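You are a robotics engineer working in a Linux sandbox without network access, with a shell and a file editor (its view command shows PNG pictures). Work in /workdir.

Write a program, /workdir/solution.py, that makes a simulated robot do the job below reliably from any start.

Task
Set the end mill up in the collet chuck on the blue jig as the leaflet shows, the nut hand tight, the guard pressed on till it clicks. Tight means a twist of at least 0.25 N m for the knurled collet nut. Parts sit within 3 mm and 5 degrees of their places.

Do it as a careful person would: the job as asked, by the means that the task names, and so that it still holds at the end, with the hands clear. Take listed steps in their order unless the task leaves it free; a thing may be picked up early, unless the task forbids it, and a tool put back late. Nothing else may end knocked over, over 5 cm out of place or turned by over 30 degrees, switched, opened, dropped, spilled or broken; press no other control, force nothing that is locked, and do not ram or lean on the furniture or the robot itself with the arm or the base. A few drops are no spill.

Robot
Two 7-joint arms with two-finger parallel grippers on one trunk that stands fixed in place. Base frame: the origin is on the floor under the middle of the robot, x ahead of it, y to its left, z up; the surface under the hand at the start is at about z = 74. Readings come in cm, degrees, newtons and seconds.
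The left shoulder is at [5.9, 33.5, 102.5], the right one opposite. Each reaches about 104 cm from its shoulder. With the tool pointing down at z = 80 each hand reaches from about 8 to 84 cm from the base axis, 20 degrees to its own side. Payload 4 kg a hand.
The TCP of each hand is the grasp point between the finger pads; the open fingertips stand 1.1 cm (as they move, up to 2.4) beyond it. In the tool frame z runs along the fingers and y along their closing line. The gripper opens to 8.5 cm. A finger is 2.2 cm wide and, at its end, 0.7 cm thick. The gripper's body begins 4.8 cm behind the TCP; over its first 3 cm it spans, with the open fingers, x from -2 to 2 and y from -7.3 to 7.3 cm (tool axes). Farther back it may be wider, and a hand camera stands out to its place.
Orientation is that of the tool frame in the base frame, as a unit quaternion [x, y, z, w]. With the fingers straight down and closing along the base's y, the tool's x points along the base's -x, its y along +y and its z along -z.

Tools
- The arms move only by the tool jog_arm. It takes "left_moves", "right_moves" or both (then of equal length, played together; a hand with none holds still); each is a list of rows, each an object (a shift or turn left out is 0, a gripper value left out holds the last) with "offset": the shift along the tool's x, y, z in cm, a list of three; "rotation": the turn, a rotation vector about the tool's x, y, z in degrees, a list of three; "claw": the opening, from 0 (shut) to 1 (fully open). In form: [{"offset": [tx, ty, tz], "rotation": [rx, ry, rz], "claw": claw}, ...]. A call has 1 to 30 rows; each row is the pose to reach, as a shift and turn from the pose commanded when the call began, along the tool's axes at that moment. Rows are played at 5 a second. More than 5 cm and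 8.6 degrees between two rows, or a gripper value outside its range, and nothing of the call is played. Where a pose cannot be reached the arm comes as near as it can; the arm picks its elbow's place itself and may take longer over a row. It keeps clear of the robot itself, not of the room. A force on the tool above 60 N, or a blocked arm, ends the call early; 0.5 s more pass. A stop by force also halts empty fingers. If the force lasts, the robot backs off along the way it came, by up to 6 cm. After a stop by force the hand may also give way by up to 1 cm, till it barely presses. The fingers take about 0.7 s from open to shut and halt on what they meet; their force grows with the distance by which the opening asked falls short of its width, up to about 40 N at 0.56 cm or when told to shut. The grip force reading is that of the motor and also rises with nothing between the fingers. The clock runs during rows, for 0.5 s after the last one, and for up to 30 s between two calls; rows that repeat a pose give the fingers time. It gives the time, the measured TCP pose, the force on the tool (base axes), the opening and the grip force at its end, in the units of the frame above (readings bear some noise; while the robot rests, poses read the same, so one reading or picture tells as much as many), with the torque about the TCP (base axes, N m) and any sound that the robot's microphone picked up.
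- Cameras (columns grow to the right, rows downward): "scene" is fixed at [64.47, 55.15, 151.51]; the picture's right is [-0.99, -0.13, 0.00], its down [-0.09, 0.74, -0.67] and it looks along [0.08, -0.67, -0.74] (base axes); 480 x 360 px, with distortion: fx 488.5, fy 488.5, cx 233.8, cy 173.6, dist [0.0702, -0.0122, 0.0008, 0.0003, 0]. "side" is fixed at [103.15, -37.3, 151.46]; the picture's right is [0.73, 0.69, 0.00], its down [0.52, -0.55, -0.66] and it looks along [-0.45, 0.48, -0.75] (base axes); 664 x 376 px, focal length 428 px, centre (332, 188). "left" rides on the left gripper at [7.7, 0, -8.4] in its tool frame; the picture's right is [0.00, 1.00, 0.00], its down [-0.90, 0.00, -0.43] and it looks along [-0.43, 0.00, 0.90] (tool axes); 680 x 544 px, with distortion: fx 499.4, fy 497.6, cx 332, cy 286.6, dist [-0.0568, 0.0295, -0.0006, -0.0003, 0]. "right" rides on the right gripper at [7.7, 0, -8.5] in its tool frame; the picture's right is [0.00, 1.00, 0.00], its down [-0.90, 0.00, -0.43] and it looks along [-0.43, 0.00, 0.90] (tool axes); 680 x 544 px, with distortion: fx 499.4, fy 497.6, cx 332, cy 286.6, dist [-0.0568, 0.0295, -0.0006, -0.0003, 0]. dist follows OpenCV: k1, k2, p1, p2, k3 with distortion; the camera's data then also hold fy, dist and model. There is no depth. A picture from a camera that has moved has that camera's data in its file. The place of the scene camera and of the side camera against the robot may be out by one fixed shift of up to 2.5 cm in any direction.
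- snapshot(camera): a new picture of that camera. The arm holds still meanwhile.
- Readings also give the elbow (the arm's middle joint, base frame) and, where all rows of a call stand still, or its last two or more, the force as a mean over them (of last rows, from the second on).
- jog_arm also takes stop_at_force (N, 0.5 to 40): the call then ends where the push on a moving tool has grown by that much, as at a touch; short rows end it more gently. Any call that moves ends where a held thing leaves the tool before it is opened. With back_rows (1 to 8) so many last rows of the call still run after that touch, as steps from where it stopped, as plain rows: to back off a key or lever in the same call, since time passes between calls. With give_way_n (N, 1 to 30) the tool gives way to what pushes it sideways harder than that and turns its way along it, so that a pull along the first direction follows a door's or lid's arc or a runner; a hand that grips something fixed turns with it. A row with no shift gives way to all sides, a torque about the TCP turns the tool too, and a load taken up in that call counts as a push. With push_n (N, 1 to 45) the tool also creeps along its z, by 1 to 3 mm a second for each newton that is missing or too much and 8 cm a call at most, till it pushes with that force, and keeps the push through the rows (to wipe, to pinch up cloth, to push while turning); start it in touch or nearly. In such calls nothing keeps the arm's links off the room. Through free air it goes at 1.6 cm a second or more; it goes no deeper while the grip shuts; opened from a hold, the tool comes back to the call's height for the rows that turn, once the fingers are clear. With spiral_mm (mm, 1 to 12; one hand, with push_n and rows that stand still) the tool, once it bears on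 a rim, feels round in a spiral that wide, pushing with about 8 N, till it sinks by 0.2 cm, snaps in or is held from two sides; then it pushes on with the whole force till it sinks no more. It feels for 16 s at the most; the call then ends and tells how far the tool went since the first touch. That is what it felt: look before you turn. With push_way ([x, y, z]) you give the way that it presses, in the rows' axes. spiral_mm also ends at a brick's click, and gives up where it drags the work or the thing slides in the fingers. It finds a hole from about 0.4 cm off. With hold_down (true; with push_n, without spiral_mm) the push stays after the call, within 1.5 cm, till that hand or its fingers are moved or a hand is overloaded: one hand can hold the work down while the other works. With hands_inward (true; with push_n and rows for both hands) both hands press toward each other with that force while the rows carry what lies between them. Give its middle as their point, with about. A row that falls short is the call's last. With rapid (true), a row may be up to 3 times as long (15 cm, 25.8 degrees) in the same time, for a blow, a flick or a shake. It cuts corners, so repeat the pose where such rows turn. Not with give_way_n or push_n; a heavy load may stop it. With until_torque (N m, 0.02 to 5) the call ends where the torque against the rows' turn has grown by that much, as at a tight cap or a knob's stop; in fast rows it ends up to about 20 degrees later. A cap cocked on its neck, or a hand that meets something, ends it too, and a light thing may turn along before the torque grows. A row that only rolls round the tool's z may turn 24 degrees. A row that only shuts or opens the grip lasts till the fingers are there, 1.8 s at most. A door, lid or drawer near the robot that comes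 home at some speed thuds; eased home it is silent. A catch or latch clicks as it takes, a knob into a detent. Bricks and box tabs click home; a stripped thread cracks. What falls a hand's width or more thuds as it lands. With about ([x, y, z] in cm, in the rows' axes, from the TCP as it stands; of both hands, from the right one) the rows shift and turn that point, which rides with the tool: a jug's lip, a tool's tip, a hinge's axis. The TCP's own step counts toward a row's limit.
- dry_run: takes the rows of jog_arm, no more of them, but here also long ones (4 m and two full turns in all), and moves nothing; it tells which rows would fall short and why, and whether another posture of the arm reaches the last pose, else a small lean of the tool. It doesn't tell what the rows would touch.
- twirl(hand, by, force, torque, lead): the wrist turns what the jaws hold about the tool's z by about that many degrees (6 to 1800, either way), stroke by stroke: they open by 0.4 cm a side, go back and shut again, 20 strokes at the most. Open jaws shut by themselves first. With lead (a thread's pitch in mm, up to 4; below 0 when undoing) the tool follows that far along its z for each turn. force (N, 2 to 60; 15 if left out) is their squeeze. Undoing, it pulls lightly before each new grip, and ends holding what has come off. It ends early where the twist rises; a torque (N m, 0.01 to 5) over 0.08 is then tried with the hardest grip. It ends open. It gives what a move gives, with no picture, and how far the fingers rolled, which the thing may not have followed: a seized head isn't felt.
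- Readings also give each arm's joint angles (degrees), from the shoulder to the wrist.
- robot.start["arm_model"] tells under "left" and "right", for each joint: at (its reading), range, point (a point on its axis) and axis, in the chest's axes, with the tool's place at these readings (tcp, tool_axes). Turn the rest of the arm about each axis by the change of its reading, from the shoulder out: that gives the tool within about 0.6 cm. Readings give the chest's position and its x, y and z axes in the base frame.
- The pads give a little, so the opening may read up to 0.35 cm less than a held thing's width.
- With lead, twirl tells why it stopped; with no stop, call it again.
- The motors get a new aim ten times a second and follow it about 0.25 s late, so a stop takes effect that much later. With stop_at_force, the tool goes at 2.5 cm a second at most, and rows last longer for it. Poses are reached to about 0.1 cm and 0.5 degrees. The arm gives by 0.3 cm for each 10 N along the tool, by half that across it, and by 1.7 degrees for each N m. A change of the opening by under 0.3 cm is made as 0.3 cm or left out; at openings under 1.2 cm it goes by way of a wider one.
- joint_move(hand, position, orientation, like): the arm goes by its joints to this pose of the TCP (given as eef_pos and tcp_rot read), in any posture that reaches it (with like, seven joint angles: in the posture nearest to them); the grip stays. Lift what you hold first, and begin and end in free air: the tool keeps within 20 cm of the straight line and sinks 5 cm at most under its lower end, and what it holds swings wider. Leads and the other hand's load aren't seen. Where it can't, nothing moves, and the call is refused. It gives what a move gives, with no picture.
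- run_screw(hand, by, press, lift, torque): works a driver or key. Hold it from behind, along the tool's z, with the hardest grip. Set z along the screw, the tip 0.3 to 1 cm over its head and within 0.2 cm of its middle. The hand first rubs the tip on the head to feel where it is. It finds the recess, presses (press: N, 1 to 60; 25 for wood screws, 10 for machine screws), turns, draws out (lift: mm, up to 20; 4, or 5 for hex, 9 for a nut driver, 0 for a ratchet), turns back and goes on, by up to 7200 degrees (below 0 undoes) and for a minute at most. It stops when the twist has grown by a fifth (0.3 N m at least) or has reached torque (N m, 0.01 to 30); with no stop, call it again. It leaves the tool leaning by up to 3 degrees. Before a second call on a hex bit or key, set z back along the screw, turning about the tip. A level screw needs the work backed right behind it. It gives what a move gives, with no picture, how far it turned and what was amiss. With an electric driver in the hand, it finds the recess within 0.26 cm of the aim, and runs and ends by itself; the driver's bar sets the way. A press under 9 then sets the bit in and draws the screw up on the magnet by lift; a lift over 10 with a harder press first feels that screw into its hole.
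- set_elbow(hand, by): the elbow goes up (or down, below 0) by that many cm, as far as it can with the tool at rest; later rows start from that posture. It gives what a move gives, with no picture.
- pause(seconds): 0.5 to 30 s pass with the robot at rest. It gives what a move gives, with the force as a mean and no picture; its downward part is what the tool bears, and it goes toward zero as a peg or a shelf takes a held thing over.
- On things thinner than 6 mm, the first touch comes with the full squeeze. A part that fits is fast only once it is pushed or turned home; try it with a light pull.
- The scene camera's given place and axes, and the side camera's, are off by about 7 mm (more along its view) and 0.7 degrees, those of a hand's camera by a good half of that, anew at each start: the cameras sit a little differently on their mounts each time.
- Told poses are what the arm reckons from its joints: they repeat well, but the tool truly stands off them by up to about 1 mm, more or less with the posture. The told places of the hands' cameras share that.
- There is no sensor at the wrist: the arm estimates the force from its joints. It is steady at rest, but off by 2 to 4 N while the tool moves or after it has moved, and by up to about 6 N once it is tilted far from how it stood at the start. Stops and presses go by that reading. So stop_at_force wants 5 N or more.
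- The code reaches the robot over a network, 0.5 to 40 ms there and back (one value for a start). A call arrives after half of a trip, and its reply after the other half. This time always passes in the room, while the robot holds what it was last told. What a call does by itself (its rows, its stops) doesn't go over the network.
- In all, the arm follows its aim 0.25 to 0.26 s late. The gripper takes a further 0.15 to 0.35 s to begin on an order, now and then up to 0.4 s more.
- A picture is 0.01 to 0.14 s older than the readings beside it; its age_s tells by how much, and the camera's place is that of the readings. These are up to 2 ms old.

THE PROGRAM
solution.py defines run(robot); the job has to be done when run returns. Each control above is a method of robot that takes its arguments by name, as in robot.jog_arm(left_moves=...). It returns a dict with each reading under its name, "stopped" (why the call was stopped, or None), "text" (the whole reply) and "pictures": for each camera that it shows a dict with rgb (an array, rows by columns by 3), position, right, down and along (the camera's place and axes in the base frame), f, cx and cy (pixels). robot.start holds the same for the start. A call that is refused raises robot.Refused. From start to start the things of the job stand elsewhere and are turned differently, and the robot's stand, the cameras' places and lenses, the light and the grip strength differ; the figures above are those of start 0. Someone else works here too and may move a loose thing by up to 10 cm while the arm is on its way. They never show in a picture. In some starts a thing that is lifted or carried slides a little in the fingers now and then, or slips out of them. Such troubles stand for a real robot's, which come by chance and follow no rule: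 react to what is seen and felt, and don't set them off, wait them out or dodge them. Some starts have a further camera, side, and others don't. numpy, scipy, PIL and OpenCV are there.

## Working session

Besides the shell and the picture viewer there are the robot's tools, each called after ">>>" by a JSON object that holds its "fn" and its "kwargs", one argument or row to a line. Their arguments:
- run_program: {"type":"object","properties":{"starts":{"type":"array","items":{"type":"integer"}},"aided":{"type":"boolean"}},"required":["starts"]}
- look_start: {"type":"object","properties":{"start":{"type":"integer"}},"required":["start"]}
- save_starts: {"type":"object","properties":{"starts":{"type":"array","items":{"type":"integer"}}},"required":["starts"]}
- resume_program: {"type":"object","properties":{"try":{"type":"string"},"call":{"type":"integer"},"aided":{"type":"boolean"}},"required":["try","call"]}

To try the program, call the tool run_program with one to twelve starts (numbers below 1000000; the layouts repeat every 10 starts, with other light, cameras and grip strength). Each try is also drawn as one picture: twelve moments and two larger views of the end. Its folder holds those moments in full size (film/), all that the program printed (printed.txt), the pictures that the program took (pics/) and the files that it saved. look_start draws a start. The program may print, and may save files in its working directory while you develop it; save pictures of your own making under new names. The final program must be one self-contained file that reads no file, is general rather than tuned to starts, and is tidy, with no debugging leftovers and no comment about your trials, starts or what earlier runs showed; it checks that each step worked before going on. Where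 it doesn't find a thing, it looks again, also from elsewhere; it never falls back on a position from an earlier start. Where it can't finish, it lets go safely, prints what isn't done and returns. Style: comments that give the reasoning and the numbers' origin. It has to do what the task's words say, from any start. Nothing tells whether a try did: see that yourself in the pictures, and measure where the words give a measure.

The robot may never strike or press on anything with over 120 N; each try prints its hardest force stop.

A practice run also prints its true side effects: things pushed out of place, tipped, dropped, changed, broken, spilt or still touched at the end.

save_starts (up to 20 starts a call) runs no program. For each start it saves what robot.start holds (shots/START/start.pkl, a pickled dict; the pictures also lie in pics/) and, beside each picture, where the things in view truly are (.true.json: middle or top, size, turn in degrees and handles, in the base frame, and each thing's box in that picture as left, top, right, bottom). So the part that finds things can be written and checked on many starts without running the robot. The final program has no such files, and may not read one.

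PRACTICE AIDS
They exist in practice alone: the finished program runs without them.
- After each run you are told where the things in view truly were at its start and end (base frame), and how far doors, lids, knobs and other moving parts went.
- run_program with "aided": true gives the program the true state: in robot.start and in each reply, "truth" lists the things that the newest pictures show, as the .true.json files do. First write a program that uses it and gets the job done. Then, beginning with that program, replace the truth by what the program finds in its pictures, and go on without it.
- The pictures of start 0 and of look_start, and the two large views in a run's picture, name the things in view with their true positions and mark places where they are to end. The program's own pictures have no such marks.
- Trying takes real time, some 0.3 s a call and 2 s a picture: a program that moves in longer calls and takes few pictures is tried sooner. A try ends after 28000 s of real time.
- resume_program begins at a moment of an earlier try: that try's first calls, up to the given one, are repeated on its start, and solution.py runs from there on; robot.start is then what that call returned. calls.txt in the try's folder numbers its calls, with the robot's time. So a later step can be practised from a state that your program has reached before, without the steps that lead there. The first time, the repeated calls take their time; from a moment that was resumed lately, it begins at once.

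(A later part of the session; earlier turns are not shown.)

```bash
cd /workdir; cat src/40_vision.py
```

```text
# --------------------------------------------------------------------------- seeing

class View:
    """One picture, freed of distortion, with its camera's pose and the hands that stand in it."""

    def __init__(self, picture, side, hands):
        self.lens = np.array([[picture["f"], 0, picture["cx"]],
                              [0, picture.get("fy", picture["f"]), picture["cy"]], [0, 0, 1.0]])
        rgb = np.asarray(picture["rgb"], np.float32)
        self.size = np.array(rgb.shape[1::-1])
        maps = cv2.initUndistortRectifyMap(self.lens, np.array(picture.get("dist", np.zeros(5)), float),
                                           None, self.lens, rgb.shape[1::-1], cv2.CV_32FC1)
        self.rgb = np.clip(cv2.remap(rgb, *maps, cv2.INTER_CUBIC, borderMode=cv2.BORDER_REPLICATE), 0, 255)
        axes = np.column_stack([picture["right"], picture["down"], picture["along"]])
        self.told = frame(picture["position"], Rotation.from_matrix(axes).as_matrix())
        self.pose, self.side = self.told, side
        # The camera's reading is finer than the tool's, so the own hand is placed from it.
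        self.hands = [Body(hands[0].shape, self.told @ inverse(CAMERA)), hands[1]]

        # Edges as the colour structure tensor: its trace is the squared contrast, and the complex
        # number (xx - yy) + 2i xy carries twice the edge's direction. Neither depends on which side
        # is the brighter one, which on shiny metal changes with the view.
        smooth = cv2.GaussianBlur(np.sqrt(self.rgb + 20), (0, 0), 1.0)
        dy, dx = np.gradient(smooth, axis=(0, 1))
        self.contrast = (dx * dx + dy * dy).sum(2)
        self.doubled = ((dx + 1j * dy) ** 2).sum(2).astype(np.complex64)
        # The median stands for the camera's grain and the wood's figure; an edge has to beat both.
        self.edginess = self.doubled / (self.contrast + 9 * np.median(self.contrast))

    def project(self, points, pose=None):
        """Pixels of points of the base frame, as complex numbers: column + i row."""
        local = apply(inverse(self.pose if pose is None else pose), points) @ self.lens.T
        return (local[..., 0] + 1j * local[..., 1]) / np.maximum(local[..., 2], 0.1)

    def point_at(self, pixels, height):
        """Where the rays through these pixels reach a height."""
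        pixels = np.asarray(pixels)
        rays = np.stack([pixels.real, pixels.imag, np.ones(pixels.shape)], -1)
        rays = rays @ (self.pose[:3, :3] @ np.linalg.inv(self.lens)).T
        return self.pose[:3, 3] + rays * ((height - self.pose[2, 3]) / rays[..., 2:])

    def contains(self, pixels, margin=4):
        return ((pixels.real > margin) & (pixels.real < self.size[0] - margin - 1)
                & (pixels.imag > margin) & (pixels.imag < self.size[1] - margin - 1))

    def outline(self, body, others):
        """The body's visible edge points (base frame), their normals and their lengths in the picture."""
        eye = self.pose[:3, 3]
        points, onward = body.shape.outline(apply(inverse(body.pose), eye))
        points, onward = apply(body.pose, points), onward @ body.pose[:3, :3].T
        seen = self.contains(self.project(points)) & (points[:, 2] > TABLE - 0.3)
        seen[seen] = ~hidden(points[seen], eye, [body, *others, *self.hands])
        points, onward = points[seen], onward[seen]
        along = self.project(points + onward / 2) - self.project(points - onward / 2)
        return points, 1j * along / (abs(along) + 1e-9), abs(along)

    def agreement(self, pixels, normals):
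        """1 where a clear edge with that normal runs through the pixel, 0 on plain ground, -1 across an edge."""
        columns = np.clip(np.rint(pixels.real).astype(int), 0, self.size[0] - 1)
        rows = np.clip(np.rint(pixels.imag).astype(int), 0, self.size[1] - 1)
        return (self.edginess[rows, columns] * np.conj(normals) ** 2).real * self.contains(pixels, 1)

    def without(self, bodies):
        """A copy in which the hands, the outlines of these bodies and all that is tall of them are rubbed out."""
        coarse = np.add.outer(1j * np.arange(3, self.size[1], 6), np.arange(3, self.size[0], 6))
        known = hidden(self.point_at(coarse.ravel(), TABLE + 2.8), self.pose[:3, 3], self.hands + bodies)
        known = cv2.resize(known.reshape(coarse.shape).astype(np.uint8), tuple(self.size))
        for body in bodies:
            pixels = self.project(self.outline(body, bodies)[0])
            known[pixels.imag.astype(int), pixels.real.astype(int)] = 1
        view = copy.copy(self)
        view.edginess = self.edginess * (cv2.dilate(known, np.ones((5, 5), np.uint8)) == 0)
        return view

    def matches(self, body, others, reach):
        """Pairs each outline point with the nearest clear edge within reach pixels along its normal."""
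        points, normals, lengths = self.outline(body, others)
        offsets = steps(reach + 0.5, 0.5)
        probes = self.project(points)[:, None] + normals[:, None] * offsets
        where = [probes.imag, probes.real]
        strength = np.sqrt(np.maximum(0, map_coordinates(self.contrast, where, order=1) + (
            map_coordinates(self.doubled, where, order=1) * np.conj(normals[:, None]) ** 2).real))
        before, here, after = strength[:, :-2], strength[:, 1:-1], strength[:, 2:]
        merit = np.maximum(self.agreement(probes[:, 1:-1], normals[:, None]), 0) * (here >= before) * (here > after)
        best = np.arange(len(points)), (merit * np.exp(-(offsets[1:-1] / reach) ** 2)).argmax(1)
        peak = 0.25 * (before - after)[best] / np.minimum((before - 2 * here + after)[best], -1e-9)
        found = probes[:, 1:-1][best] + normals * np.clip(peak, -0.5, 0.5)
        return Matches(apply(inverse(body.pose), points), found, normals, merit[best] ** 2 * lengths / 3)


class Matches(namedtuple("Matches", "points pixels normals weights")):
    def misses(self, view, pose, camera=None):
        """How many pixels the outline of a body at this pose lies off the edges found."""
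        return ((view.project(apply(pose, self.points), camera) - self.pixels) * np.conj(self.normals)).real


def settle(misses, weights, change, stiffness):
    """Gauss-Newton on the misses, with a pull of the unknowns toward zero.

    Misses well over 0.7 px lose their weight (Cauchy), so a wrongly paired edge hardly counts.
    """
    nudges = 1e-3 * np.eye(len(change))
    off = misses(change)
    slopes = np.array([misses(change + nudge) - off for nudge in nudges]) * 1e3
    for softness in (4, 2, 1, 0.7, 0.7, 0.7):
        pull = slopes * weights / (1 + (off / softness) ** 2)
        change = change - np.linalg.solve(pull @ slopes.T + stiffness * np.eye(len(change)),
                                          pull @ off + stiffness * change)
        off = misses(change)
    return change


def scores(views, body, others, shifts=np.zeros((1, 3))):
    """The mean agreement along the body's outline in the views, for each shift of the body."""
    total, length = np.zeros(len(shifts)), 30.0     # the head start keeps scraps of outline from scoring
    for view in views:
        points, normals, lengths = view.outline(body, others)
        total += view.agreement(view.project(points + shifts[:, None]), normals) @ lengths
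        length += lengths.sum()
    return total / length


def search(views, shape, poses, shifts, others):
    """The best of the poses, each tried at all the shifts, and its score."""
    table = np.array([scores(views, Body(shape, pose), others, shifts) for pose in poses])
    which, shift = np.unravel_index(table.argmax(), table.shape)
    return shifted(poses[which], shifts[shift]), table.max()


def refine(views, body, others, slack, about=None):
    """Fits the body's pose to the edges next to its outline; gives the pose and its score.

    slack: how far the body may be expected to shift along and turn about three axes: those of
    the frame about, else those of the base frame through the body's origin.
    """
    start, slack = body.pose, np.array(slack, float)
    about = frame(start[:3, 3]) if about is None else about

    def posed(change):
        change = change * slack
        return about @ frame(change[:3], rotation(change[3:])) @ inverse(about) @ start

    change = np.zeros(6)
    for reach in (4, 3, 2):
        pairs = [view.matches(Body(body.shape, posed(change)), others, reach) for view in views]
        change = settle(lambda x: np.concatenate([found.misses(view, posed(x)) for view, found in zip(views, pairs)]),
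                        np.concatenate([found.weights for found in pairs]), change, 1)
    return posed(change), scores(views, Body(body.shape, posed(change)), others)[0]


def fit_on_table(views, body, others, reach=0.5):
    """The best fit of a thing that rests on the table, within reach of where it is thought to be."""
    middle = apply(body.pose, body.shape.middle)
    step = np.degrees(0.12 / body.shape.radius)
    poses = [turned(body.pose, turn * UP, middle) for turn in steps(2 * step, step)]
    pose, _ = search(views, body.shape, poses, grid((level(0), reach, 0.1), (level(90), reach, 0.1)), others)
    return refine(views, Body(body.shape, pose), others, [0.3, 0.3, 0.05, 0.01, 0.01, 3], frame(middle))


def sweep(view, shape, rest, period, others, count):
    """Looks all over the table for a thing; gives the likeliest poses.

    rest is its pose on the table at the origin; period is the turn after which it looks the same.
    Its outline from above is slid over a plan of the picture's edges, at each heading in turn.
    """
    points, onward = shape.outline(apply(inverse(rest), 200 * UP))
    points, onward = apply(rest, points), onward @ rest[:3, :3].T @ [1, 1j, 0]
    seen = ~hidden(points, 200 * UP, [Body(shape, rest)])
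    height = np.median(points[seen, 2])
    seen &= abs(points[:, 2] - height) < 1.2            # edges at other heights shift with the view
    points, onward = points[seen] @ [1, 1j, 0], onward[seen]

    step = max(0.12, shape.radius / 35)
    plan = np.add.outer(1j * np.arange(-30, 30, step), np.arange(-27, 27, step)) + view.pose[:3, 3] @ [1, 1j, 0]
    pixels = view.project(np.stack([plan.real, plan.imag, np.full(plan.shape, height)], -1))
    along_y, along_x = np.gradient(pixels)
    blur = 0.4 * np.median(abs(along_x))
    edges = view.without(others).edginess
    edges = sum(factor * cv2.remap(cv2.GaussianBlur(half, (0, 0), blur), pixels.real.astype(np.float32),
                                   pixels.imag.astype(np.float32), cv2.INTER_LINEAR)
                for factor, half in ((1, edges.real), (1j, edges.imag)))
    slope = np.conj(np.sqrt(edges))                     # the edges' directions, from the picture into the plan
    edges = abs(edges) * np.exp(2j * np.angle((slope * along_x).real + 1j * (slope * along_y).real))
    edges = (edges * (plan.real > TABLE_FRONT)).astype(np.complex64)

    half = int(abs(points).max() / step) + 2
    best, best_heading = np.zeros(plan.shape), np.zeros(plan.shape)
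    for heading in np.arange(0, period, np.degrees(2 / half)):
        turn = np.exp(1j * np.radians(heading))
        cells = np.rint(points * turn / step) + half * (1 + 1j)
        stencil = np.zeros((2 * half + 1,) * 2, np.complex64)
        np.add.at(stencil, (cells.imag.astype(int), cells.real.astype(int)), (1j * turn * onward) ** 2 / (abs(onward) + 1e-9))
        total = cv2.filter2D(edges.real, -1, stencil.real) + cv2.filter2D(edges.imag, -1, stencil.imag)
        best_heading[total > best] = heading
        best = np.maximum(best, total)

    poses = []
    for _ in range(count):
        cell = np.unravel_index(best.argmax(), best.shape)
        poses.append(frame((plan[cell].real, plan[cell].imag, 0), rotation(best_heading[cell] * UP)) @ rest)
        best[abs(plan - plan[cell]) < 0.6 * shape.radius] = 0
    return poses


def credible(view, shape, fits, others):
    """The fits (pose, score) that can be true, the best first.

    A scrap at the picture's rim fits any corner, and two things can't be in one place.
    """
    def possible(skin):
        return (view.contains(view.project(skin)).mean() > 0.85 and skin[:, 2].min() > TABLE - 0.35
                and (distances(skin, others) < -0.25).mean() < 0.03)

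    return sorted((fit for fit in fits if possible(apply(fit[0], shape.skin))), key=lambda fit: -fit[1])


def resting(shape, tilt):
    """The pose of a shape on the table, its middle over the origin and its axis tilted from upright toward x."""
    axes = rotation([0, tilt, 0])
    return frame(np.r_[-(axes @ shape.middle)[:2], TABLE - (shape.skin @ axes[2]).min()], axes)


def flipped(shape, pose):
    """The pose with the ends changed round."""
    return turned(pose, 180 * pose[:3, 1], apply(pose, shape.middle))


def respin(views, shape, pose, others, reach=90):
    """The holder's pose, turned about its axis so that its slots fit; the other parts are round."""
    if shape is not HOLDER:
        return pose
    return search(views, shape, [pose @ frame(axes=rotation(spin * UP)) for spin in steps(reach, 3)], grid(), others)[0]


def fit_standing(views, shape, place, reach, others):
    """The fits within reach of a place of a part that stands on either end: on the table, a plate or the block."""
    feet = grid((level(0), reach, 0.15), (level(90), reach, 0.15)) + np.r_[place, TABLE]
    for height in (0.8, 1.08, 2.6):
        feet[distances(feet * (1, 1, 0) + (TABLE + height - 0.1) * UP, others) < 0, 2] = TABLE + height
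    feet = feet[distances(feet + UP, others) > 0.4] - np.r_[place, TABLE]
    bare = [view.without(others) for view in views]
    poses = [search(bare, shape, [shifted(resting(shape, tilt), np.r_[place, 0])], feet, [])[0] for tilt in (0, 180)]
    return [fit_on_table(views, Body(shape, pose), others, 0.1) for pose in poses]


def fit_lying(views, shape, pose, others):
    """The fits of a part that shows at this pose in the first view: flat on the table, or propped on something."""
    pose, score = fit_on_table(views[:1], Body(shape, pose), others)
    if score < 0.2:                                 # no better than bare wood
        return []
    fits = [fit_on_table(views, Body(shape, respin(views, shape, pose, others)), others, 0.2)]
    if distances(apply(pose, shape.skin), others).min() < 1.5:
        middle = apply(pose, shape.middle)
        ray, side = unit(views[0].pose[:3, 3] - middle), unit(np.cross(UP, pose[:3, 2]))
        shifts = grid((ray, 1.8, 0.2), (np.cross(side, UP), shape.radius / 4, 0.2), (side, 0.2, 0.1)) + 1.8 * ray
        pose, _ = search(views, shape, [turned(pose, tilt * side, middle) for tilt in steps(45, 5)], shifts, others)
        pose, score = refine(views, Body(shape, respin(views, shape, pose, others)), others,
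                             [0.2, 0.2, 0.2, 3, 3, 3], frame(apply(pose, shape.middle)))
        if distances(apply(pose, shape.skin), others).min() < 0.35:
            fits.append((pose, score - 0.04))       # with more freedom to fit, it has to fit better
    return fits


def spot(views, shape, lying, place, reach, others):
    """The fits of a loose part near a place, however it has come to rest. The first view is from above."""
    fits = fit_standing(views, shape, place, reach, others)
    for pose in sweep(views[0], shape, resting(shape, lying), 180 if lying == 90 else 360, others, 6):
        if np.linalg.norm(apply(pose, shape.middle)[:2] - place) < 2 * reach:
            fits += fit_lying(views, shape, pose, others)
    return credible(views[0], shape, fits, others)


def flutes(views, pose):
    """How much the edges on the upper third of a mill at this pose slant across it, as its flutes do."""
    total = 0
    for view in views:
        pixels = view.project(apply(pose, np.outer(np.linspace(-3, -0.3, 40), UP)))
        along = pixels[-1] - pixels[0]
        total += view.agreement(pixels, along / abs(along) * np.exp(-0.25j * np.pi)).mean() * abs(along)
    return total


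def register(view, body, others):
    """Shifts the view, with its hand, till a body whose pose is known lies on its edges in it.

    That takes out what the arm reckons wrongly in this posture, some 0.1 cm.
    """
    start, change = view.pose, np.zeros(3)
    for reach in (4, 2):
        found = view.matches(body, others, reach)
        change = settle(lambda x: found.misses(view, body.pose, shifted(start, 0.1 * x)), found.weights, change, 2)
        view.pose = shifted(start, 0.1 * change)
    view.hands[0] = Body(view.hands[0].shape, shifted(view.hands[0].pose, 0.1 * change))
    return view


def calibrate(views, jig):
    """Fits the jig's pose and each camera's seat on its hand to views that show the jig.

    A camera sits off its told place by the same amount in all views. Its own fingers, close by,
    give its place; the jig, which stands still while it is seen from all sides, gives its aim.
    Returns the jig's pose and the seats by side.
    """
    sides = sorted({view.side for view in views})
    # The unknowns in units of their spread: the jig's place and heading; per camera 0.5 cm and
    # 0.5 degrees; per view 0.06 cm for what the arm reckons wrongly in that posture.
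    spread = np.r_[1, 1, 0.3, 3, np.full(6 * len(sides), 0.5), np.full(3 * len(views), 0.06)]

    def unpack(change):
        placing, seats, errors = np.split(change * spread, [4, 4 + 6 * len(sides)])
        mounts = {side: frame(shift, rotation(turn)) for side, (shift, turn) in zip(sides, seats.reshape(-1, 2, 3))}
        return shifted(turned(jig, placing[3] * UP, jig[:3, 3]), placing[:3]), mounts, errors.reshape(-1, 3)

    def misses(change):
        pose, mounts, errors = unpack(change)
        return np.concatenate([found.misses(view, seen, view.told @ mounts[view.side])
                               for view, error, pair in zip(views, errors, pairs)
                               for found, seen in zip(pair, (shifted(pose, -error), view.hands[0].pose))])

    def shift_to(view, body, reach, step):
        """How far from its pose, within reach cm, the body shows in the view; and its score there."""
        right, down, along = view.pose[:3, :3].T
        poses = [shifted(body.pose, depth * along) for depth in steps(reach, 3 * step)]
        pose, score = search([view], body.shape, poses, grid((right, reach, step), (down, reach, step)), [])
        return pose[:3, 3] - body.pose[:3, 3], score

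    change = np.zeros(len(spread))
    for number, side in enumerate(sides):
        tries = [(view, *shift_to(view, view.hands[0], 1.3, 0.05)) for view in views if view.side == side]
        view, shift, _ = max(tries, key=lambda found: found[2])
        change[4 + 6 * number:][:3] = -shift @ view.pose[:3, :3] / 0.5
    for reach in (1.8, 0.2, 0):
        pose, mounts, errors = unpack(change)
        pairs = []
        for view, error in zip(views, errors):
            view.pose = view.told @ mounts[view.side]
            seen = shifted(pose, -error)
            seen = shifted(seen, shift_to(view, Body(JIG, seen), reach, 0.1)[0])
            pairs.append([view.matches(body, [], 3) for body in (Body(JIG, seen), view.hands[0])])
        change = settle(misses, np.concatenate([found.weights for pair in pairs for found in pair]), change, 2)
    pose, mounts, errors = unpack(change)
    for view, error in zip(views, errors):
        view.pose = shifted(view.told @ mounts[view.side], error)
    return pose, mounts
```

```bash
cd /workdir; cat src/50_arm.py
```

```text
# --------------------------------------------------------------------------- the arms

OPEN = 8.5


def viewpoint(target, distance, axes):
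    """The tool pose with these axes at which the hand's camera looks at target from that distance."""
    return frame(target - axes @ apply(CAMERA, (0, 0, distance)), axes)


class Arm:
    def __init__(self, rig, side):
        self.rig, self.side = rig, side
        self.outward = 1 if side == "left" else -1      # the sign of y on this arm's side
        self.mount = np.eye(4)                          # how the camera sits off its told place
        model = rig.reading["arm_model"][side]
        points = np.array(model["point"], float)
        self.shoulder = points[1] + rig.reading["chest position"]
        self.limits = np.array(model["range"], float)
        self.signs = np.array([-self.outward, 1, self.outward, 1, self.outward, 1, self.outward])
        self.upper, self.fore, self.hand = np.linalg.norm(
            np.diff([points[1], points[3], points[5], model["tcp"]], axis=0), axis=1)

    def read(self, name):
        return np.array(self.rig.reading[f"{self.side}_{name}"], float)

    @property
    def pose(self):
        return frame(self.read("eef_pos"), Rotation.from_quat(self.read("tcp_rot")).as_matrix())

    @property
    def gap(self):
        return float(self.read("finger_gap"))

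    @property
    def body(self):
        return Body(hand_shape(round(self.gap, 2)), self.pose)

    @property
    def other(self):
        return self.rig.right if self is self.rig.left else self.rig.left

    def postures(self, pose):
        """Sets of joint angles that reach a tool pose, and how awkward each is (inf: not to be taken).

        With all joints at zero the arm points straight up, the tool's x backward, and the axes are
        z y z y z y z; the arms' angles are mirror images. So shoulder and wrist are Euler angles,
        and the elbow is free on a circle about the line between them. The wrist stays bent the
        way it is at the start: turning it over swings the tool wide.
        """
        wrist = pose[:3, 3] - self.hand * pose[:3, 2] - self.shoulder
        span = np.linalg.norm(wrist)
        cosine = (span ** 2 - self.upper ** 2 - self.fore ** 2) / (2 * self.upper * self.fore)
        if abs(cosine) > 0.96:                          # all but stretched, or folded
            return np.full((1, 7), np.nan), np.full(1, np.inf)
        bend, way = np.degrees(np.arccos(cosine)), wrist / span
        along = (span ** 2 + self.upper ** 2 - self.fore ** 2) / (2 * span)
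        swivel = np.arange(-10, 100, 5.0)               # from elbow on top to elbow out at the side
        top = unit(UP - way[2] * way) * np.sqrt(self.upper ** 2 - along ** 2)
        elbows = along * way + Rotation.from_rotvec(np.outer(-self.outward * swivel, way), degrees=True).apply(top)
        z, y = unit(elbows), unit(np.cross(elbows, wrist))
        upper = Rotation.from_matrix(np.stack([np.cross(y, z), y, z], -1))
        hand = (upper * Rotation.from_euler("y", bend, degrees=True)).inv() * Rotation.from_matrix(
            pose[:3, :3] * [-1, -1, 1])
        angles = self.signs * np.c_[upper.as_euler("ZYZ", degrees=True), np.full(len(swivel), bend),
                                    hand.as_euler("ZYZ", degrees=True)]
        room = np.minimum(angles - self.limits[:, 0], self.limits[:, 1] - angles).min(1)
        sideways = self.outward * (elbows[:, 1] + self.shoulder[1])
        cost = (((swivel - 30) / 30) ** 2 + (angles[:, 4] / 120) ** 2
                + (np.maximum(35 - angles[:, 5], 0) / 12) ** 2      # a straight wrist jams
                + (np.maximum(30 - room, 0) / 12) ** 2)
        # A wall stands at the table's end, so the elbows stay as far in as they are at the start.
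        cost[(room < 6) | (sideways > 44) | (sideways < 20)] = np.inf
        return angles, cost

    def strain(self, pose):
        return self.postures(pose)[1].min()

    def reached(self, joints):
        """The tool pose at these joint angles, within about a cm."""
        angles = joints * self.signs
        upper = Rotation.from_euler("ZYZ", angles[:3], degrees=True).as_matrix()
        fore = upper @ rotation([0, angles[3], 0])
        hand = fore @ Rotation.from_euler("ZYZ", angles[4:], degrees=True).as_matrix()
        return frame(self.shoulder + self.upper * upper[:, 2] + self.fore * fore[:, 2] + self.hand * hand[:, 2],
                     hand * [-1, -1, 1])

    def route(self, start, goal, joints, skin, obstacles, straight):
        """The lowest clear way up from start, across, and down to goal, or None.

        Across is a straight line or else an even turn of all joints. Gives the two upper corners
        and the joints at the second.
        """
        shares = np.linspace(0, 1, 15)
        for height in np.arange(min(start[2, 3], goal[2, 3]), TABLE + 42, 1.5):
            first, last = (shifted(end, max(height - end[2, 3], 0) * UP) for end in (start, goal))
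            angles, _ = self.postures(first)
            leaving = angles[abs(angles - joints).sum(1).argmin()] if height > start[2, 3] else joints
            angles, cost = self.postures(last)
            cost += (abs(angles - leaving).max(1) / 100) ** 2
            if not np.isfinite(cost).any():
                continue
            arriving = angles[cost.argmin()]
            way = [between(first, last, share) for share in shares]
            if not straight:
                direct, way = way, [self.reached(leaving + share * (arriving - leaving)) for share in shares]
                # joint_move refuses ways that sink 5 cm or stray 20 cm.
                if (min(pose[2, 3] for pose in way) < min(first[2, 3], last[2, 3]) - 3.5
                        or max(apart(*pair)[0] for pair in zip(way, direct)) > 17):
                    continue
            if distances(np.vstack([apply(pose, skin) for pose in way]), obstacles).min() > (1.5 if straight else 4):
                return first, last, arriving
        return None

    def ways(self, goal, skin, obstacles, loaded):
        """The clear ways to a pose, the simplest first; each is a list of legs (stop, straight, route)."""
        def through(stops, straight):
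            pose, joints, legs = self.pose, self.read("joint angles"), []
            for stop in stops:
                route = self.route(pose, stop, joints, skin, obstacles, straight)
                if route is None:
                    return
                pose, joints = stop, route[2]
                legs.append((stop, straight, route))
            yield legs

        # Jogs go straight but let the elbow drift, so they serve for carrying and for short ways.
        distance, angle = apart(self.pose, goal)
        if angle < 70 and loaded or angle < 15 and distance < 12:
            yield from through([goal], True)
        # Large turns of the hand are made at a hub: high up and near the shoulder.
        hub = np.array([56, 22 * self.outward, TABLE + 36])
        over, under = (frame(hub, tool_axes(-15 * self.outward, 20, under)) for under in (False, True))
        for before, after in (([], []), ([frame(hub, self.pose[:3, :3])], [frame(hub, goal[:3, :3])])):
            for stops in ([], [over], [under], [over, under], [under, over]):
                yield from through([*before, *stops, *after, goal], False)
        yield from through([goal], True)

    def travel(self, goal, obstacles, load=None):
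        """Takes the hand, with a load (a Body in the tool frame), over the obstacles to a pose; tells whether it got there."""
        skin = hand_shape(round(self.gap, 1)).skin
        if load is not None:
            skin = np.vstack([skin, apply(load.pose, load.shape.skin)])
        for legs in self.ways(goal, skin, obstacles, load is not None):
            with contextlib.suppress(self.rig.robot.Refused):
                return all(self.follow(*leg) for leg in legs) and apart(self.pose, goal)[0] < 0.6
        return False

    def follow(self, stop, straight, route):
        first, last, joints = route
        if not self.arrive(first):
            return False
        if straight:
            return self.arrive(last) and self.arrive(stop)
        reply = self.rig.call("joint_move", hand=self.side, position=last[:3, 3].tolist(), like=joints.tolist(),
                              orientation=Rotation.from_matrix(last[:3, :3]).as_quat().tolist())
        return not reply["stopped"] and self.arrive(stop)

    def arrive(self, pose):
        """Goes straight to a pose unless it is there already; tells whether it got there."""
        distance, angle = apart(self.pose, pose)
        return distance < 0.25 and angle < 1.5 or not self.move(pose)["stopped"]

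    def play(self, poses, gaps=None, **options):
        """One jog through absolute poses."""
        rows = []
        for pose, gap in zip(poses, gaps or itertools.repeat(None)):
            step = inverse(self.pose) @ pose
            rows.append({"offset": step[:3, 3].tolist(), "rotation": turn_of(step[:3, :3]).tolist()})
            if gap is not None:
                rows[-1]["claw"] = float(np.clip(gap / OPEN, 0, 1))
        return self.rig.call("jog_arm", **{f"{self.side}_moves": rows}, **options)

    def move(self, pose, step=3.0, gap=None, **options):
        """Goes straight to a pose in rows of step cm; gives the reply of the last call."""
        while True:
            distance, angle = apart(self.pose, pose)
            count = int(max(distance / step, angle / 7)) + 1
            poses = [between(self.pose, pose, (row + 1) / count) for row in range(min(count, 30))]
            reply = self.play(poses, [gap] * len(poses), **options)
            if count <= 30 or reply["stopped"] or apart(self.pose, poses[-1])[0] > 1:
                return reply

    def open(self, gap):
        return self.rig.call("jog_arm", **{f"{self.side}_moves": [{"claw": float(np.clip(gap / OPEN, 0, 1))}] * 3})

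    def look(self):
        picture = self.rig.robot.snapshot(camera=self.side)["pictures"][self.side]
        view = View(picture, self.side, [self.body, self.other.body])
        view.pose = view.told @ self.mount
        return view


class Rig:
    """The robot with its latest readings."""

    def __init__(self, robot):
        self.robot, self.reading = robot, robot.start
        self.arms = self.left, self.right = Arm(self, "left"), Arm(self, "right")
        self.clicks = 0                                 # how many the microphone has picked up

    def call(self, name, **arguments):
        self.reading = getattr(self.robot, name)(**arguments)
        self.clicks += bool(re.search("heard.*(snap|click)", self.reading["text"]))
        return self.reading
```

```bash
cd /workdir; sed -n 1,320p src/60_job.py
```

```text
# --------------------------------------------------------------------------- the job

# least: the score that it beats where it is, and falls short of where it isn't; width: what the
# jaws close on; reach: how far below its top the fingers may come, so that they stay clear of its
# rack and of the chuck; lying: its tilt when it lies on the table; seat: its top when in place,
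# over the jig's foot; into: the thing whose top it has to find; rack and slot: where it is kept,
# and its top's place there.
Part = namedtuple("Part", "name shape least length width reach lying seat into rack slot")
PARTS = [Part("holder", HOLDER, 0.36, 12.3, 3.0, 2.65, 76, 14.0, "jig", "stand", (0, 0, 14.0)),
         Part("collet", COLLET, 0.45, 3.8, 2.0, 1.55, 90, 15.0, "holder", "block", (-6, 0, 5.2)),
         Part("mill", MILL, 0.24, 8.9, 1.0, 3.75, 90, 20.1, "collet", "block", (0, 0, 9.3)),
         Part("nut", NUT, 0.45, 2.6, 4.2, 2.25, 90, 15.85, "mill", None, None),
         Part("guard", GUARD, 0.42, 3.6, 1.8, 1.9, 90, 20.55, "mill", "block", (6, 0, 5.0))]
# What stands on the table at the start: its origin's height, and the turn after which it looks the same.
STANDING = [("jig", JIG, 0, 180), ("stand", STAND, 0, 90), ("block", BLOCK, 0, 180), ("nut", NUT, 2.6, 1)]

# Whatever stands on the table, seen or not, is no higher than the holder in its stand.
CLUTTER = Body(Shape([Box((45, -60, 0), (95, 60, 14))]), frame(TABLE * UP))
# Places to look down on; a picture takes in about 45 x 30 cm of the table.
LOOKOUTS = [(67, 14), (67, -14), (57, 0), (78, 0), (58, 32), (58, -32), (78, 30), (78, -30)]
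SEEN = 0.6                      # the jig, a rack and the nut score 0.7 to 0.95, anything else 0.5 at most
PLAY = 1.8                      # the jaws come down this much wider than the part
TOUCH = 8                       # a force that tells of a touch: twice the error of the estimate
# The angle between the fingers and the part's downward axis, whether the camera is on the side of
# its foot, and what that way of holding it counts against a plan. The arms don't reach the jig
# with the fingers straight down; the flat angles are for parts that lie.
STYLES = [(25, False, 0), (18, False, 1), (35, False, 2), (50, False, 4), (65, False, 0), (65, True, 2),
          (78, False, 0), (78, True, 2), (90, False, 1), (90, True, 3), (102, False, 5)]

Load = namedtuple("Load", "arm part origin")        # origin: the tool pose at which it was taken
Plan = namedtuple("Plan", "cost arm grip goal")     # grip: the tool pose at the part; goal: the part's pose after


def note(*words):
    pass


def pads(part):
    """The middle of the pads' ends in the tool frame, when they hold the part."""
    return UP * (finger_reach(part.width) - 1.07)


def grip_on(part, heading, tilt, under=False, depth=None):
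    """The tool pose, in the part's frame, that has its axis through the middle of the pads, at a depth below its top."""
    axes = tool_axes(heading, tilt, under)
    depth = part.reach - abs(axes[2]) @ (1.1, 0, 1.07) if depth is None else depth
    return frame(-depth * UP - axes @ pads(part), axes)


class Job:
    def __init__(self, robot):
        self.rig = Rig(robot)
        self.things = {}                # bodies by name, where they were last seen
        self.last_seen = {}             # poses by name: where to look first for what has gone missing
        self.racked = {part.name for part in PARTS}     # the parts that stand where they are kept
        self.placed = []                # the parts that sit in the chuck
        self.shunned = []               # tool poses that have not worked out
        self.load = None
        self.calibrated = self.tight = self.clicked = False

    def others(self, *names):
        return [body for name, body in self.things.items() if name not in names]

    def forget(self, name):
        if name in self.things:
            self.last_seen[name] = self.things.pop(name).pose

    # ----------------------------------------------------------------------- getting about

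    def go(self, arm, pose, load=None, make_room=True):
        """Travels to a pose over all that is on the table; an idle other hand makes room."""
        def travel():
            return arm.travel(pose, [CLUTTER, arm.other.body] + [self.things[name] for name in self.placed], load)

        distance, angle = apart(arm.pose, pose)
        if distance < 0.3 and angle < 1.5:
            return
        taken = distances(apply(pose, arm.body.shape.skin), [arm.other.body]).min() < 4
        if not taken and travel():
            return
        self.check_hold()
        if make_room and not (self.load and self.load.arm is arm.other):
            self.park(arm.other)
            if travel():
                return
            self.check_hold()
        self.shunned.append(pose)
        raise Trouble(f"the {arm.side} arm does not get to {np.round(pose[:3, 3])}")

    def park(self, arm):
        self.go(arm, frame((58, 27 * arm.outward, TABLE + 28), tool_axes(-10 * arm.outward, 25)), make_room=False)

    def look_from(self, arm, pose):
        self.go(arm, pose)
        if arm.gap < OPEN - 0.3:
            arm.open(OPEN)
        return arm.look()

    def post(self, arm):
        """The pose from which a hand watches the chuck from its side, almost level and across the other's view."""
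        return viewpoint(self.things["jig"].pose[:3, 3] + 17 * UP, 25, tool_axes(-80 * arm.outward, 50, True))

    # ----------------------------------------------------------------------- finding

    def survey(self, place):
        """Looks straight down on a place of the table; gives the view."""
        arm = self.rig.left if place[1] > 0 else self.rig.right
        view = self.look_from(arm, viewpoint(np.r_[place, TABLE], 37, tool_axes(-10 * arm.outward, 28)))
        self.take_stock(view)
        return view

    def slant_views(self, place, count):
        """Views down on a place at 45 degrees, from sides that are easy to reach, open and well apart."""
        target, options, views = np.r_[place, TABLE + 1.5], [], []
        for arm, heading in itertools.product(self.rig.arms, range(0, 360, 20)):
            pose = viewpoint(target, 30, tool_axes(heading, 20, True))
            cost = arm.strain(pose) + max(-arm.outward * place[1], 0)
            if np.isfinite(cost) and distances(apply(pose, hand_shape(OPEN).skin), self.others()).min() > 2:
                around = circle(target[2] + 1.5, 2, 1, place)[0]
                cost += 20 * hidden(around, (pose @ CAMERA)[:3, 3], self.others()).mean()
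                options.append((cost, heading, arm, pose))
        options.sort(key=lambda option: option[0])
        while options and len(views) < count:
            _, heading, arm, pose = options.pop(0)
            with contextlib.suppress(Trouble):      # then it is the next best side
                views.append(self.look_from(arm, pose))
                options = [option for option in options if 50 < abs(wrap(option[1] - heading)) < 130]
        return views

    def take_stock(self, view):
        """Notes the racks and the nut where they show in a view, and the jig if it is not known yet."""
        for name, shape, height, period in STANDING["jig" in self.things:None if "nut" in self.racked else -1]:
            others = self.others(name, *self.stock(name))
            fits = [fit_on_table([view], Body(shape, pose), others)
                    for pose in sweep(view, shape, frame((TABLE + height) * UP), period, others, 3)]
            for pose, score in credible(view, shape, fits, others)[:1]:
                note(name, "surveyed", score, pose)
                # Nobody moves a thing by over 10 cm; what looks like it farther off is something else.
                if score > SEEN and (name not in self.things or apart(pose, self.things[name].pose)[0] < 13):
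                    self.set_standing(name, Body(shape, self.right_way_round(view, pose) if name == "block" else pose))

    def right_way_round(self, view, block):
        """The block looks the same from both ends: it lies as it last did or, when first seen, with the orange guard at its end."""
        ways = [block, turned(block, 180 * UP, block[:3, 3])]
        if "block" in self.last_seen:
            return min(ways, key=lambda way: apart(way, self.last_seen["block"])[1])
        ends = [view.project(apply(way, (6, 0, 4.5))) for way in ways]
        redness = [np.divide(*cv2.getRectSubPix(view.rgb, (9, 9), (end.real, end.imag)).mean((0, 1))[:2]) for end in ends]
        return ways[int(np.argmax(redness))]

    def stock(self, rack):
        return [part.name for part in PARTS if part.rack == rack and part.name in self.racked]

    def set_standing(self, name, body):
        """Notes where a thing stands; the parts in a rack go with it."""
        for part in PARTS:
            if part.rack == name and part.name in self.racked:
                axes = self.things[part.name].pose[:3, :3] if part.name in self.things else np.eye(3)
                self.things[part.name] = Body(part.shape, frame(apply(body.pose, part.slot), axes))
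        self.things[name], self.last_seen[name] = body, body.pose

    def get_bearings(self):
        """Finds the jig, and measures it and the hands' cameras against each other."""
        for number, place in enumerate(LOOKOUTS):
            self.survey(place)
            if number > 0 and "jig" in self.things:
                break
        else:
            raise Trouble("the jig is not to be seen")
        jig, views = self.things["jig"].pose, []
        for arm in self.rig.arms:
            # Near and far, steep and flat, and with the camera both ways up, so that its errors show.
            for distance, heading, tilt, under in ((20, 30, 25, False), (26, 0, 45, False), (24, 85, 25, True)):
                axes = tool_axes(-heading * arm.outward, tilt, under)
                views.append(self.look_from(arm, viewpoint(jig[:3, 3] + 7 * UP, distance, axes)))
            views.append(self.look_from(arm, self.post(arm)))
        jig, mounts = calibrate(views, jig)
        fits = [scores([view], Body(JIG, jig), [])[0] for view in views]
        note("calibrated", np.array(fits), jig, *[np.r_[m[:3, 3], turn_of(m[:3, :3])] for m in mounts.values()])
        if np.median(fits) < SEEN:
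            del self.things["jig"]
            raise Trouble("the cameras do not agree on where the jig is")
        self.things["jig"], self.calibrated = Body(JIG, jig), True
        for arm in self.rig.arms:
            arm.mount = mounts[arm.side]

    def fit(self, views, part, pose, reach, rise=(0, 0)):
        """An upright part's best fit within reach of a pose sideways and within rise (lowest, highest) of its height."""
        others = self.others(part.name)
        shifts = grid((level(0), reach, 0.1), (level(90), reach, 0.1), (UP, (rise[1] - rise[0]) / 2, 0.1))
        pose, _ = search(views, part.shape, [pose], shifts + np.mean(rise) * UP, others)
        lean = 0.3 if len(views) == 1 else 2        # one view tells little of height and lean
        return refine(views, Body(part.shape, respin(views, part.shape, pose, others)), others,
                      [0.2, 0.2, lean / 8, lean, lean, 3], frame(apply(pose, part.shape.middle)))

    def measure(self, view, part, reach):
        """Measures the part anew in a close view, by way of its rack if it is in one."""
        name = part.rack if part.name in self.racked and part.rack else part.name
        shape = self.things[name].shape
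        pose, score = fit_on_table([view], self.things[name], self.others(name), reach)
        note(name, "measured", score, pose)
        if score < (0.8 * part.least if name == part.name else 0.8 * SEEN):
            for gone in [name] + self.stock(name):
                self.forget(gone)
            raise Trouble(f"the {name} is no longer where it was")
        self.set_standing(name, Body(shape, pose))
        if name == part.rack:
            pose, score = self.fit([view], part, self.things[part.name].pose, 0.1)
            note(part.name, "measured", score, pose)
            self.things[part.name] = Body(part.shape, pose)

    def candidates(self, views, part, place, reach):
        """The fits (pose, score) of a part near a place, the best first: loose, or back in its rack."""
        fits = spot(views, part.shape, part.lying, place, reach, self.others())
        if part.rack in self.things:
            slot = frame(apply(self.things[part.rack].pose, part.slot))
            if np.linalg.norm(slot[:2, 3] - place) < 2 * reach:
                fits.append(self.fit(views, part, slot, 0.2))
        fits.sort(key=lambda fit: -fit[1])
        for pose, score in fits[:3]:
            note(part.name, "candidate", score, apply(pose, part.shape.middle), pose[:3, 2])
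        return fits

    def examine(self, part, place):
        """Looks closely from three sides at what may be the part; notes it if it is."""
        views = [self.survey(place)] + self.slant_views(place, 2)
        for pose, score in self.candidates(views, part, place, 2)[:1]:
            if score < 1.15 * part.least:
                break
            # The ends of the small parts differ only in their holes or, on the mill, in the flutes.
            ways = [pose, flipped(part.shape, pose)]
            if part.name == "mill":
                pose = max(ways, key=lambda way: flutes(views, way))
            elif part.name == "collet":
                pose = max(ways, key=lambda way: way[2, 2])
            elif part.name != "holder":
                pose, _ = max((fit_on_table(views, Body(part.shape, way), self.others(), 0.2) for way in ways),
                              key=lambda fit: fit[1])
            self.things[part.name] = Body(part.shape, pose)
            if part.rack in self.things and apart(frame(apply(self.things[part.rack].pose, part.slot)), pose)[0] < 0.5:
                self.racked.add(part.name)
            note(part.name, "found", score, pose, apply(pose, part.shape.middle), part.name in self.racked)

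    def locate(self, part):
        """Looks for the part, first where it went missing and then all over the table."""
        places = np.array(LOOKOUTS, float)
        if part.name in self.last_seen:
            last = self.last_seen[part.name][:2, 3]
            if np.linalg.norm(last - self.things["jig"].pose[:2, 3]) < 4:
                self.inspect(self.rig.right, part)
            places = [np.clip(last, (56, -40), (78, 40)), *sorted(places, key=lambda at: np.linalg.norm(at - last))]
        for place in places:
            if part.name in self.things:
                return
            view = self.survey(place)
            if part.name not in self.racked:
                fits = self.candidates([view] + self.slant_views(place, 1), part, place, 12)
                for pose, score in fits[:2]:
                    if score > 0.7 * part.least and part.name not in self.things:
                        self.examine(part, apply(pose, part.shape.middle)[:2])
        if part.name not in self.things:
            self.racked.discard(part.name)          # the next search is for the part by itself
            raise Trouble(f"the {part.name} is not to be seen")

    # ----------------------------------------------------------------------- planning

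    def seat(self, part):
        """The part's pose in the chuck: at its height over the jig, and centred on what it sits in."""
        jig = self.things["jig"].pose
        centre = self.things["holder" if part.name == "nut" else part.into].pose[:2, 3]
        return frame(np.r_[centre, jig[2, 3] + part.seat], jig[:3, :3])

    def awkwardness(self, arm, part, tool, watched=False):
        """Hard postures and little room on the way down to a tool pose; inf where it can't be done."""
        cost = arm.strain(tool)
        if np.isfinite(cost):
            carrying = max(10, TABLE + 20 + part.length - tool[2, 3])
            cost += arm.strain(shifted(tool, carrying * UP)) + (wrap(heading_of(tool[:3, 2]) + 25 * arm.outward) / 70) ** 2
            cost += sum(6 for pose in self.shunned if apart(pose, tool)[1] < 25 and np.linalg.norm((pose - tool)[:2, 3]) < 3)
            skin = hand_shape(part.width + PLAY).skin
            points = np.vstack([apply(shifted(tool, rise * UP), skin) for rise in (0, 2, 5, 9, 14, 19)])
            rooms = [distances(points, [body]).min() for body in self.others(part.name)]
            if watched:
                rooms.append(distances(points, [Body(hand_shape(OPEN), self.post(arm.other))]).min() - 4)
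            cost += sum(2 / room if room > 0.1 else np.inf for room in rooms)
        return cost

    def grips(self, part, pose, styles):
        """The ways to take a part at a pose: their cost, the arm, the tool pose, and the heading and style on the part."""
        skin = np.vstack([hand_shape(part.width).skin, hand_shape(part.width + PLAY).skin])
        lowest = heading_of(-pose[2, :3]) if abs(pose[2, 2]) < 0.99 else 0      # the side it lies on
        for (tilt, under, cost, *depth), turn in itertools.product(styles, range(0, 360, 10)):
            grip = pose @ grip_on(part, lowest + turn, tilt, under, *depth)
            if grip[2, 2] > -0.67 or abs(grip[2, 1]) > 0.4:     # the hand too flat, or the jaws far from level
                continue
            short = max(TABLE + 0.15 - apply(grip, skin)[:, 2].min(), 0)        # the table keeps the fingers this much higher
            grip = shifted(grip, short * UP)
            for arm in self.rig.arms:
                across = max(-arm.outward * pose[1, 3], 0)
                if across < 12 and short < 0.95:
                    total = cost + self.awkwardness(arm, part, grip) + (short / 0.3) ** 2 + (grip[2, 1] / 0.2) ** 2 + across
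                    if np.isfinite(total):
                        yield total, arm, grip, lowest + turn, tilt, under

    def plans_to_seat(self, part, pose):
        seat = self.seat(part)

        @functools.lru_cache(maxsize=None)
        def at_seat(arm, heading, tilt, under):
            return self.awkwardness(arm, part, shifted(seat, 0.7 * UP) @ grip_on(part, heading, tilt, under), True)

        for cost, arm, grip, heading, tilt, under in self.grips(part, pose, STYLES):
            # The holder's slots have to face the keys; failing that it is stood on them and taken afresh.
            spins = [(bearing - heading, 30 * (part.name == "holder")) for bearing in range(0, 360, 10)]
            for spin, extra in spins + [(90, 0), (270, 0)] * (part.name == "holder"):
                yield Plan(cost + extra + at_seat(arm, round(heading + spin) % 360, tilt, under),
                           arm, grip, seat @ frame(axes=rotation(spin * UP)))

    def plans_to_lay(self, part, pose):
```

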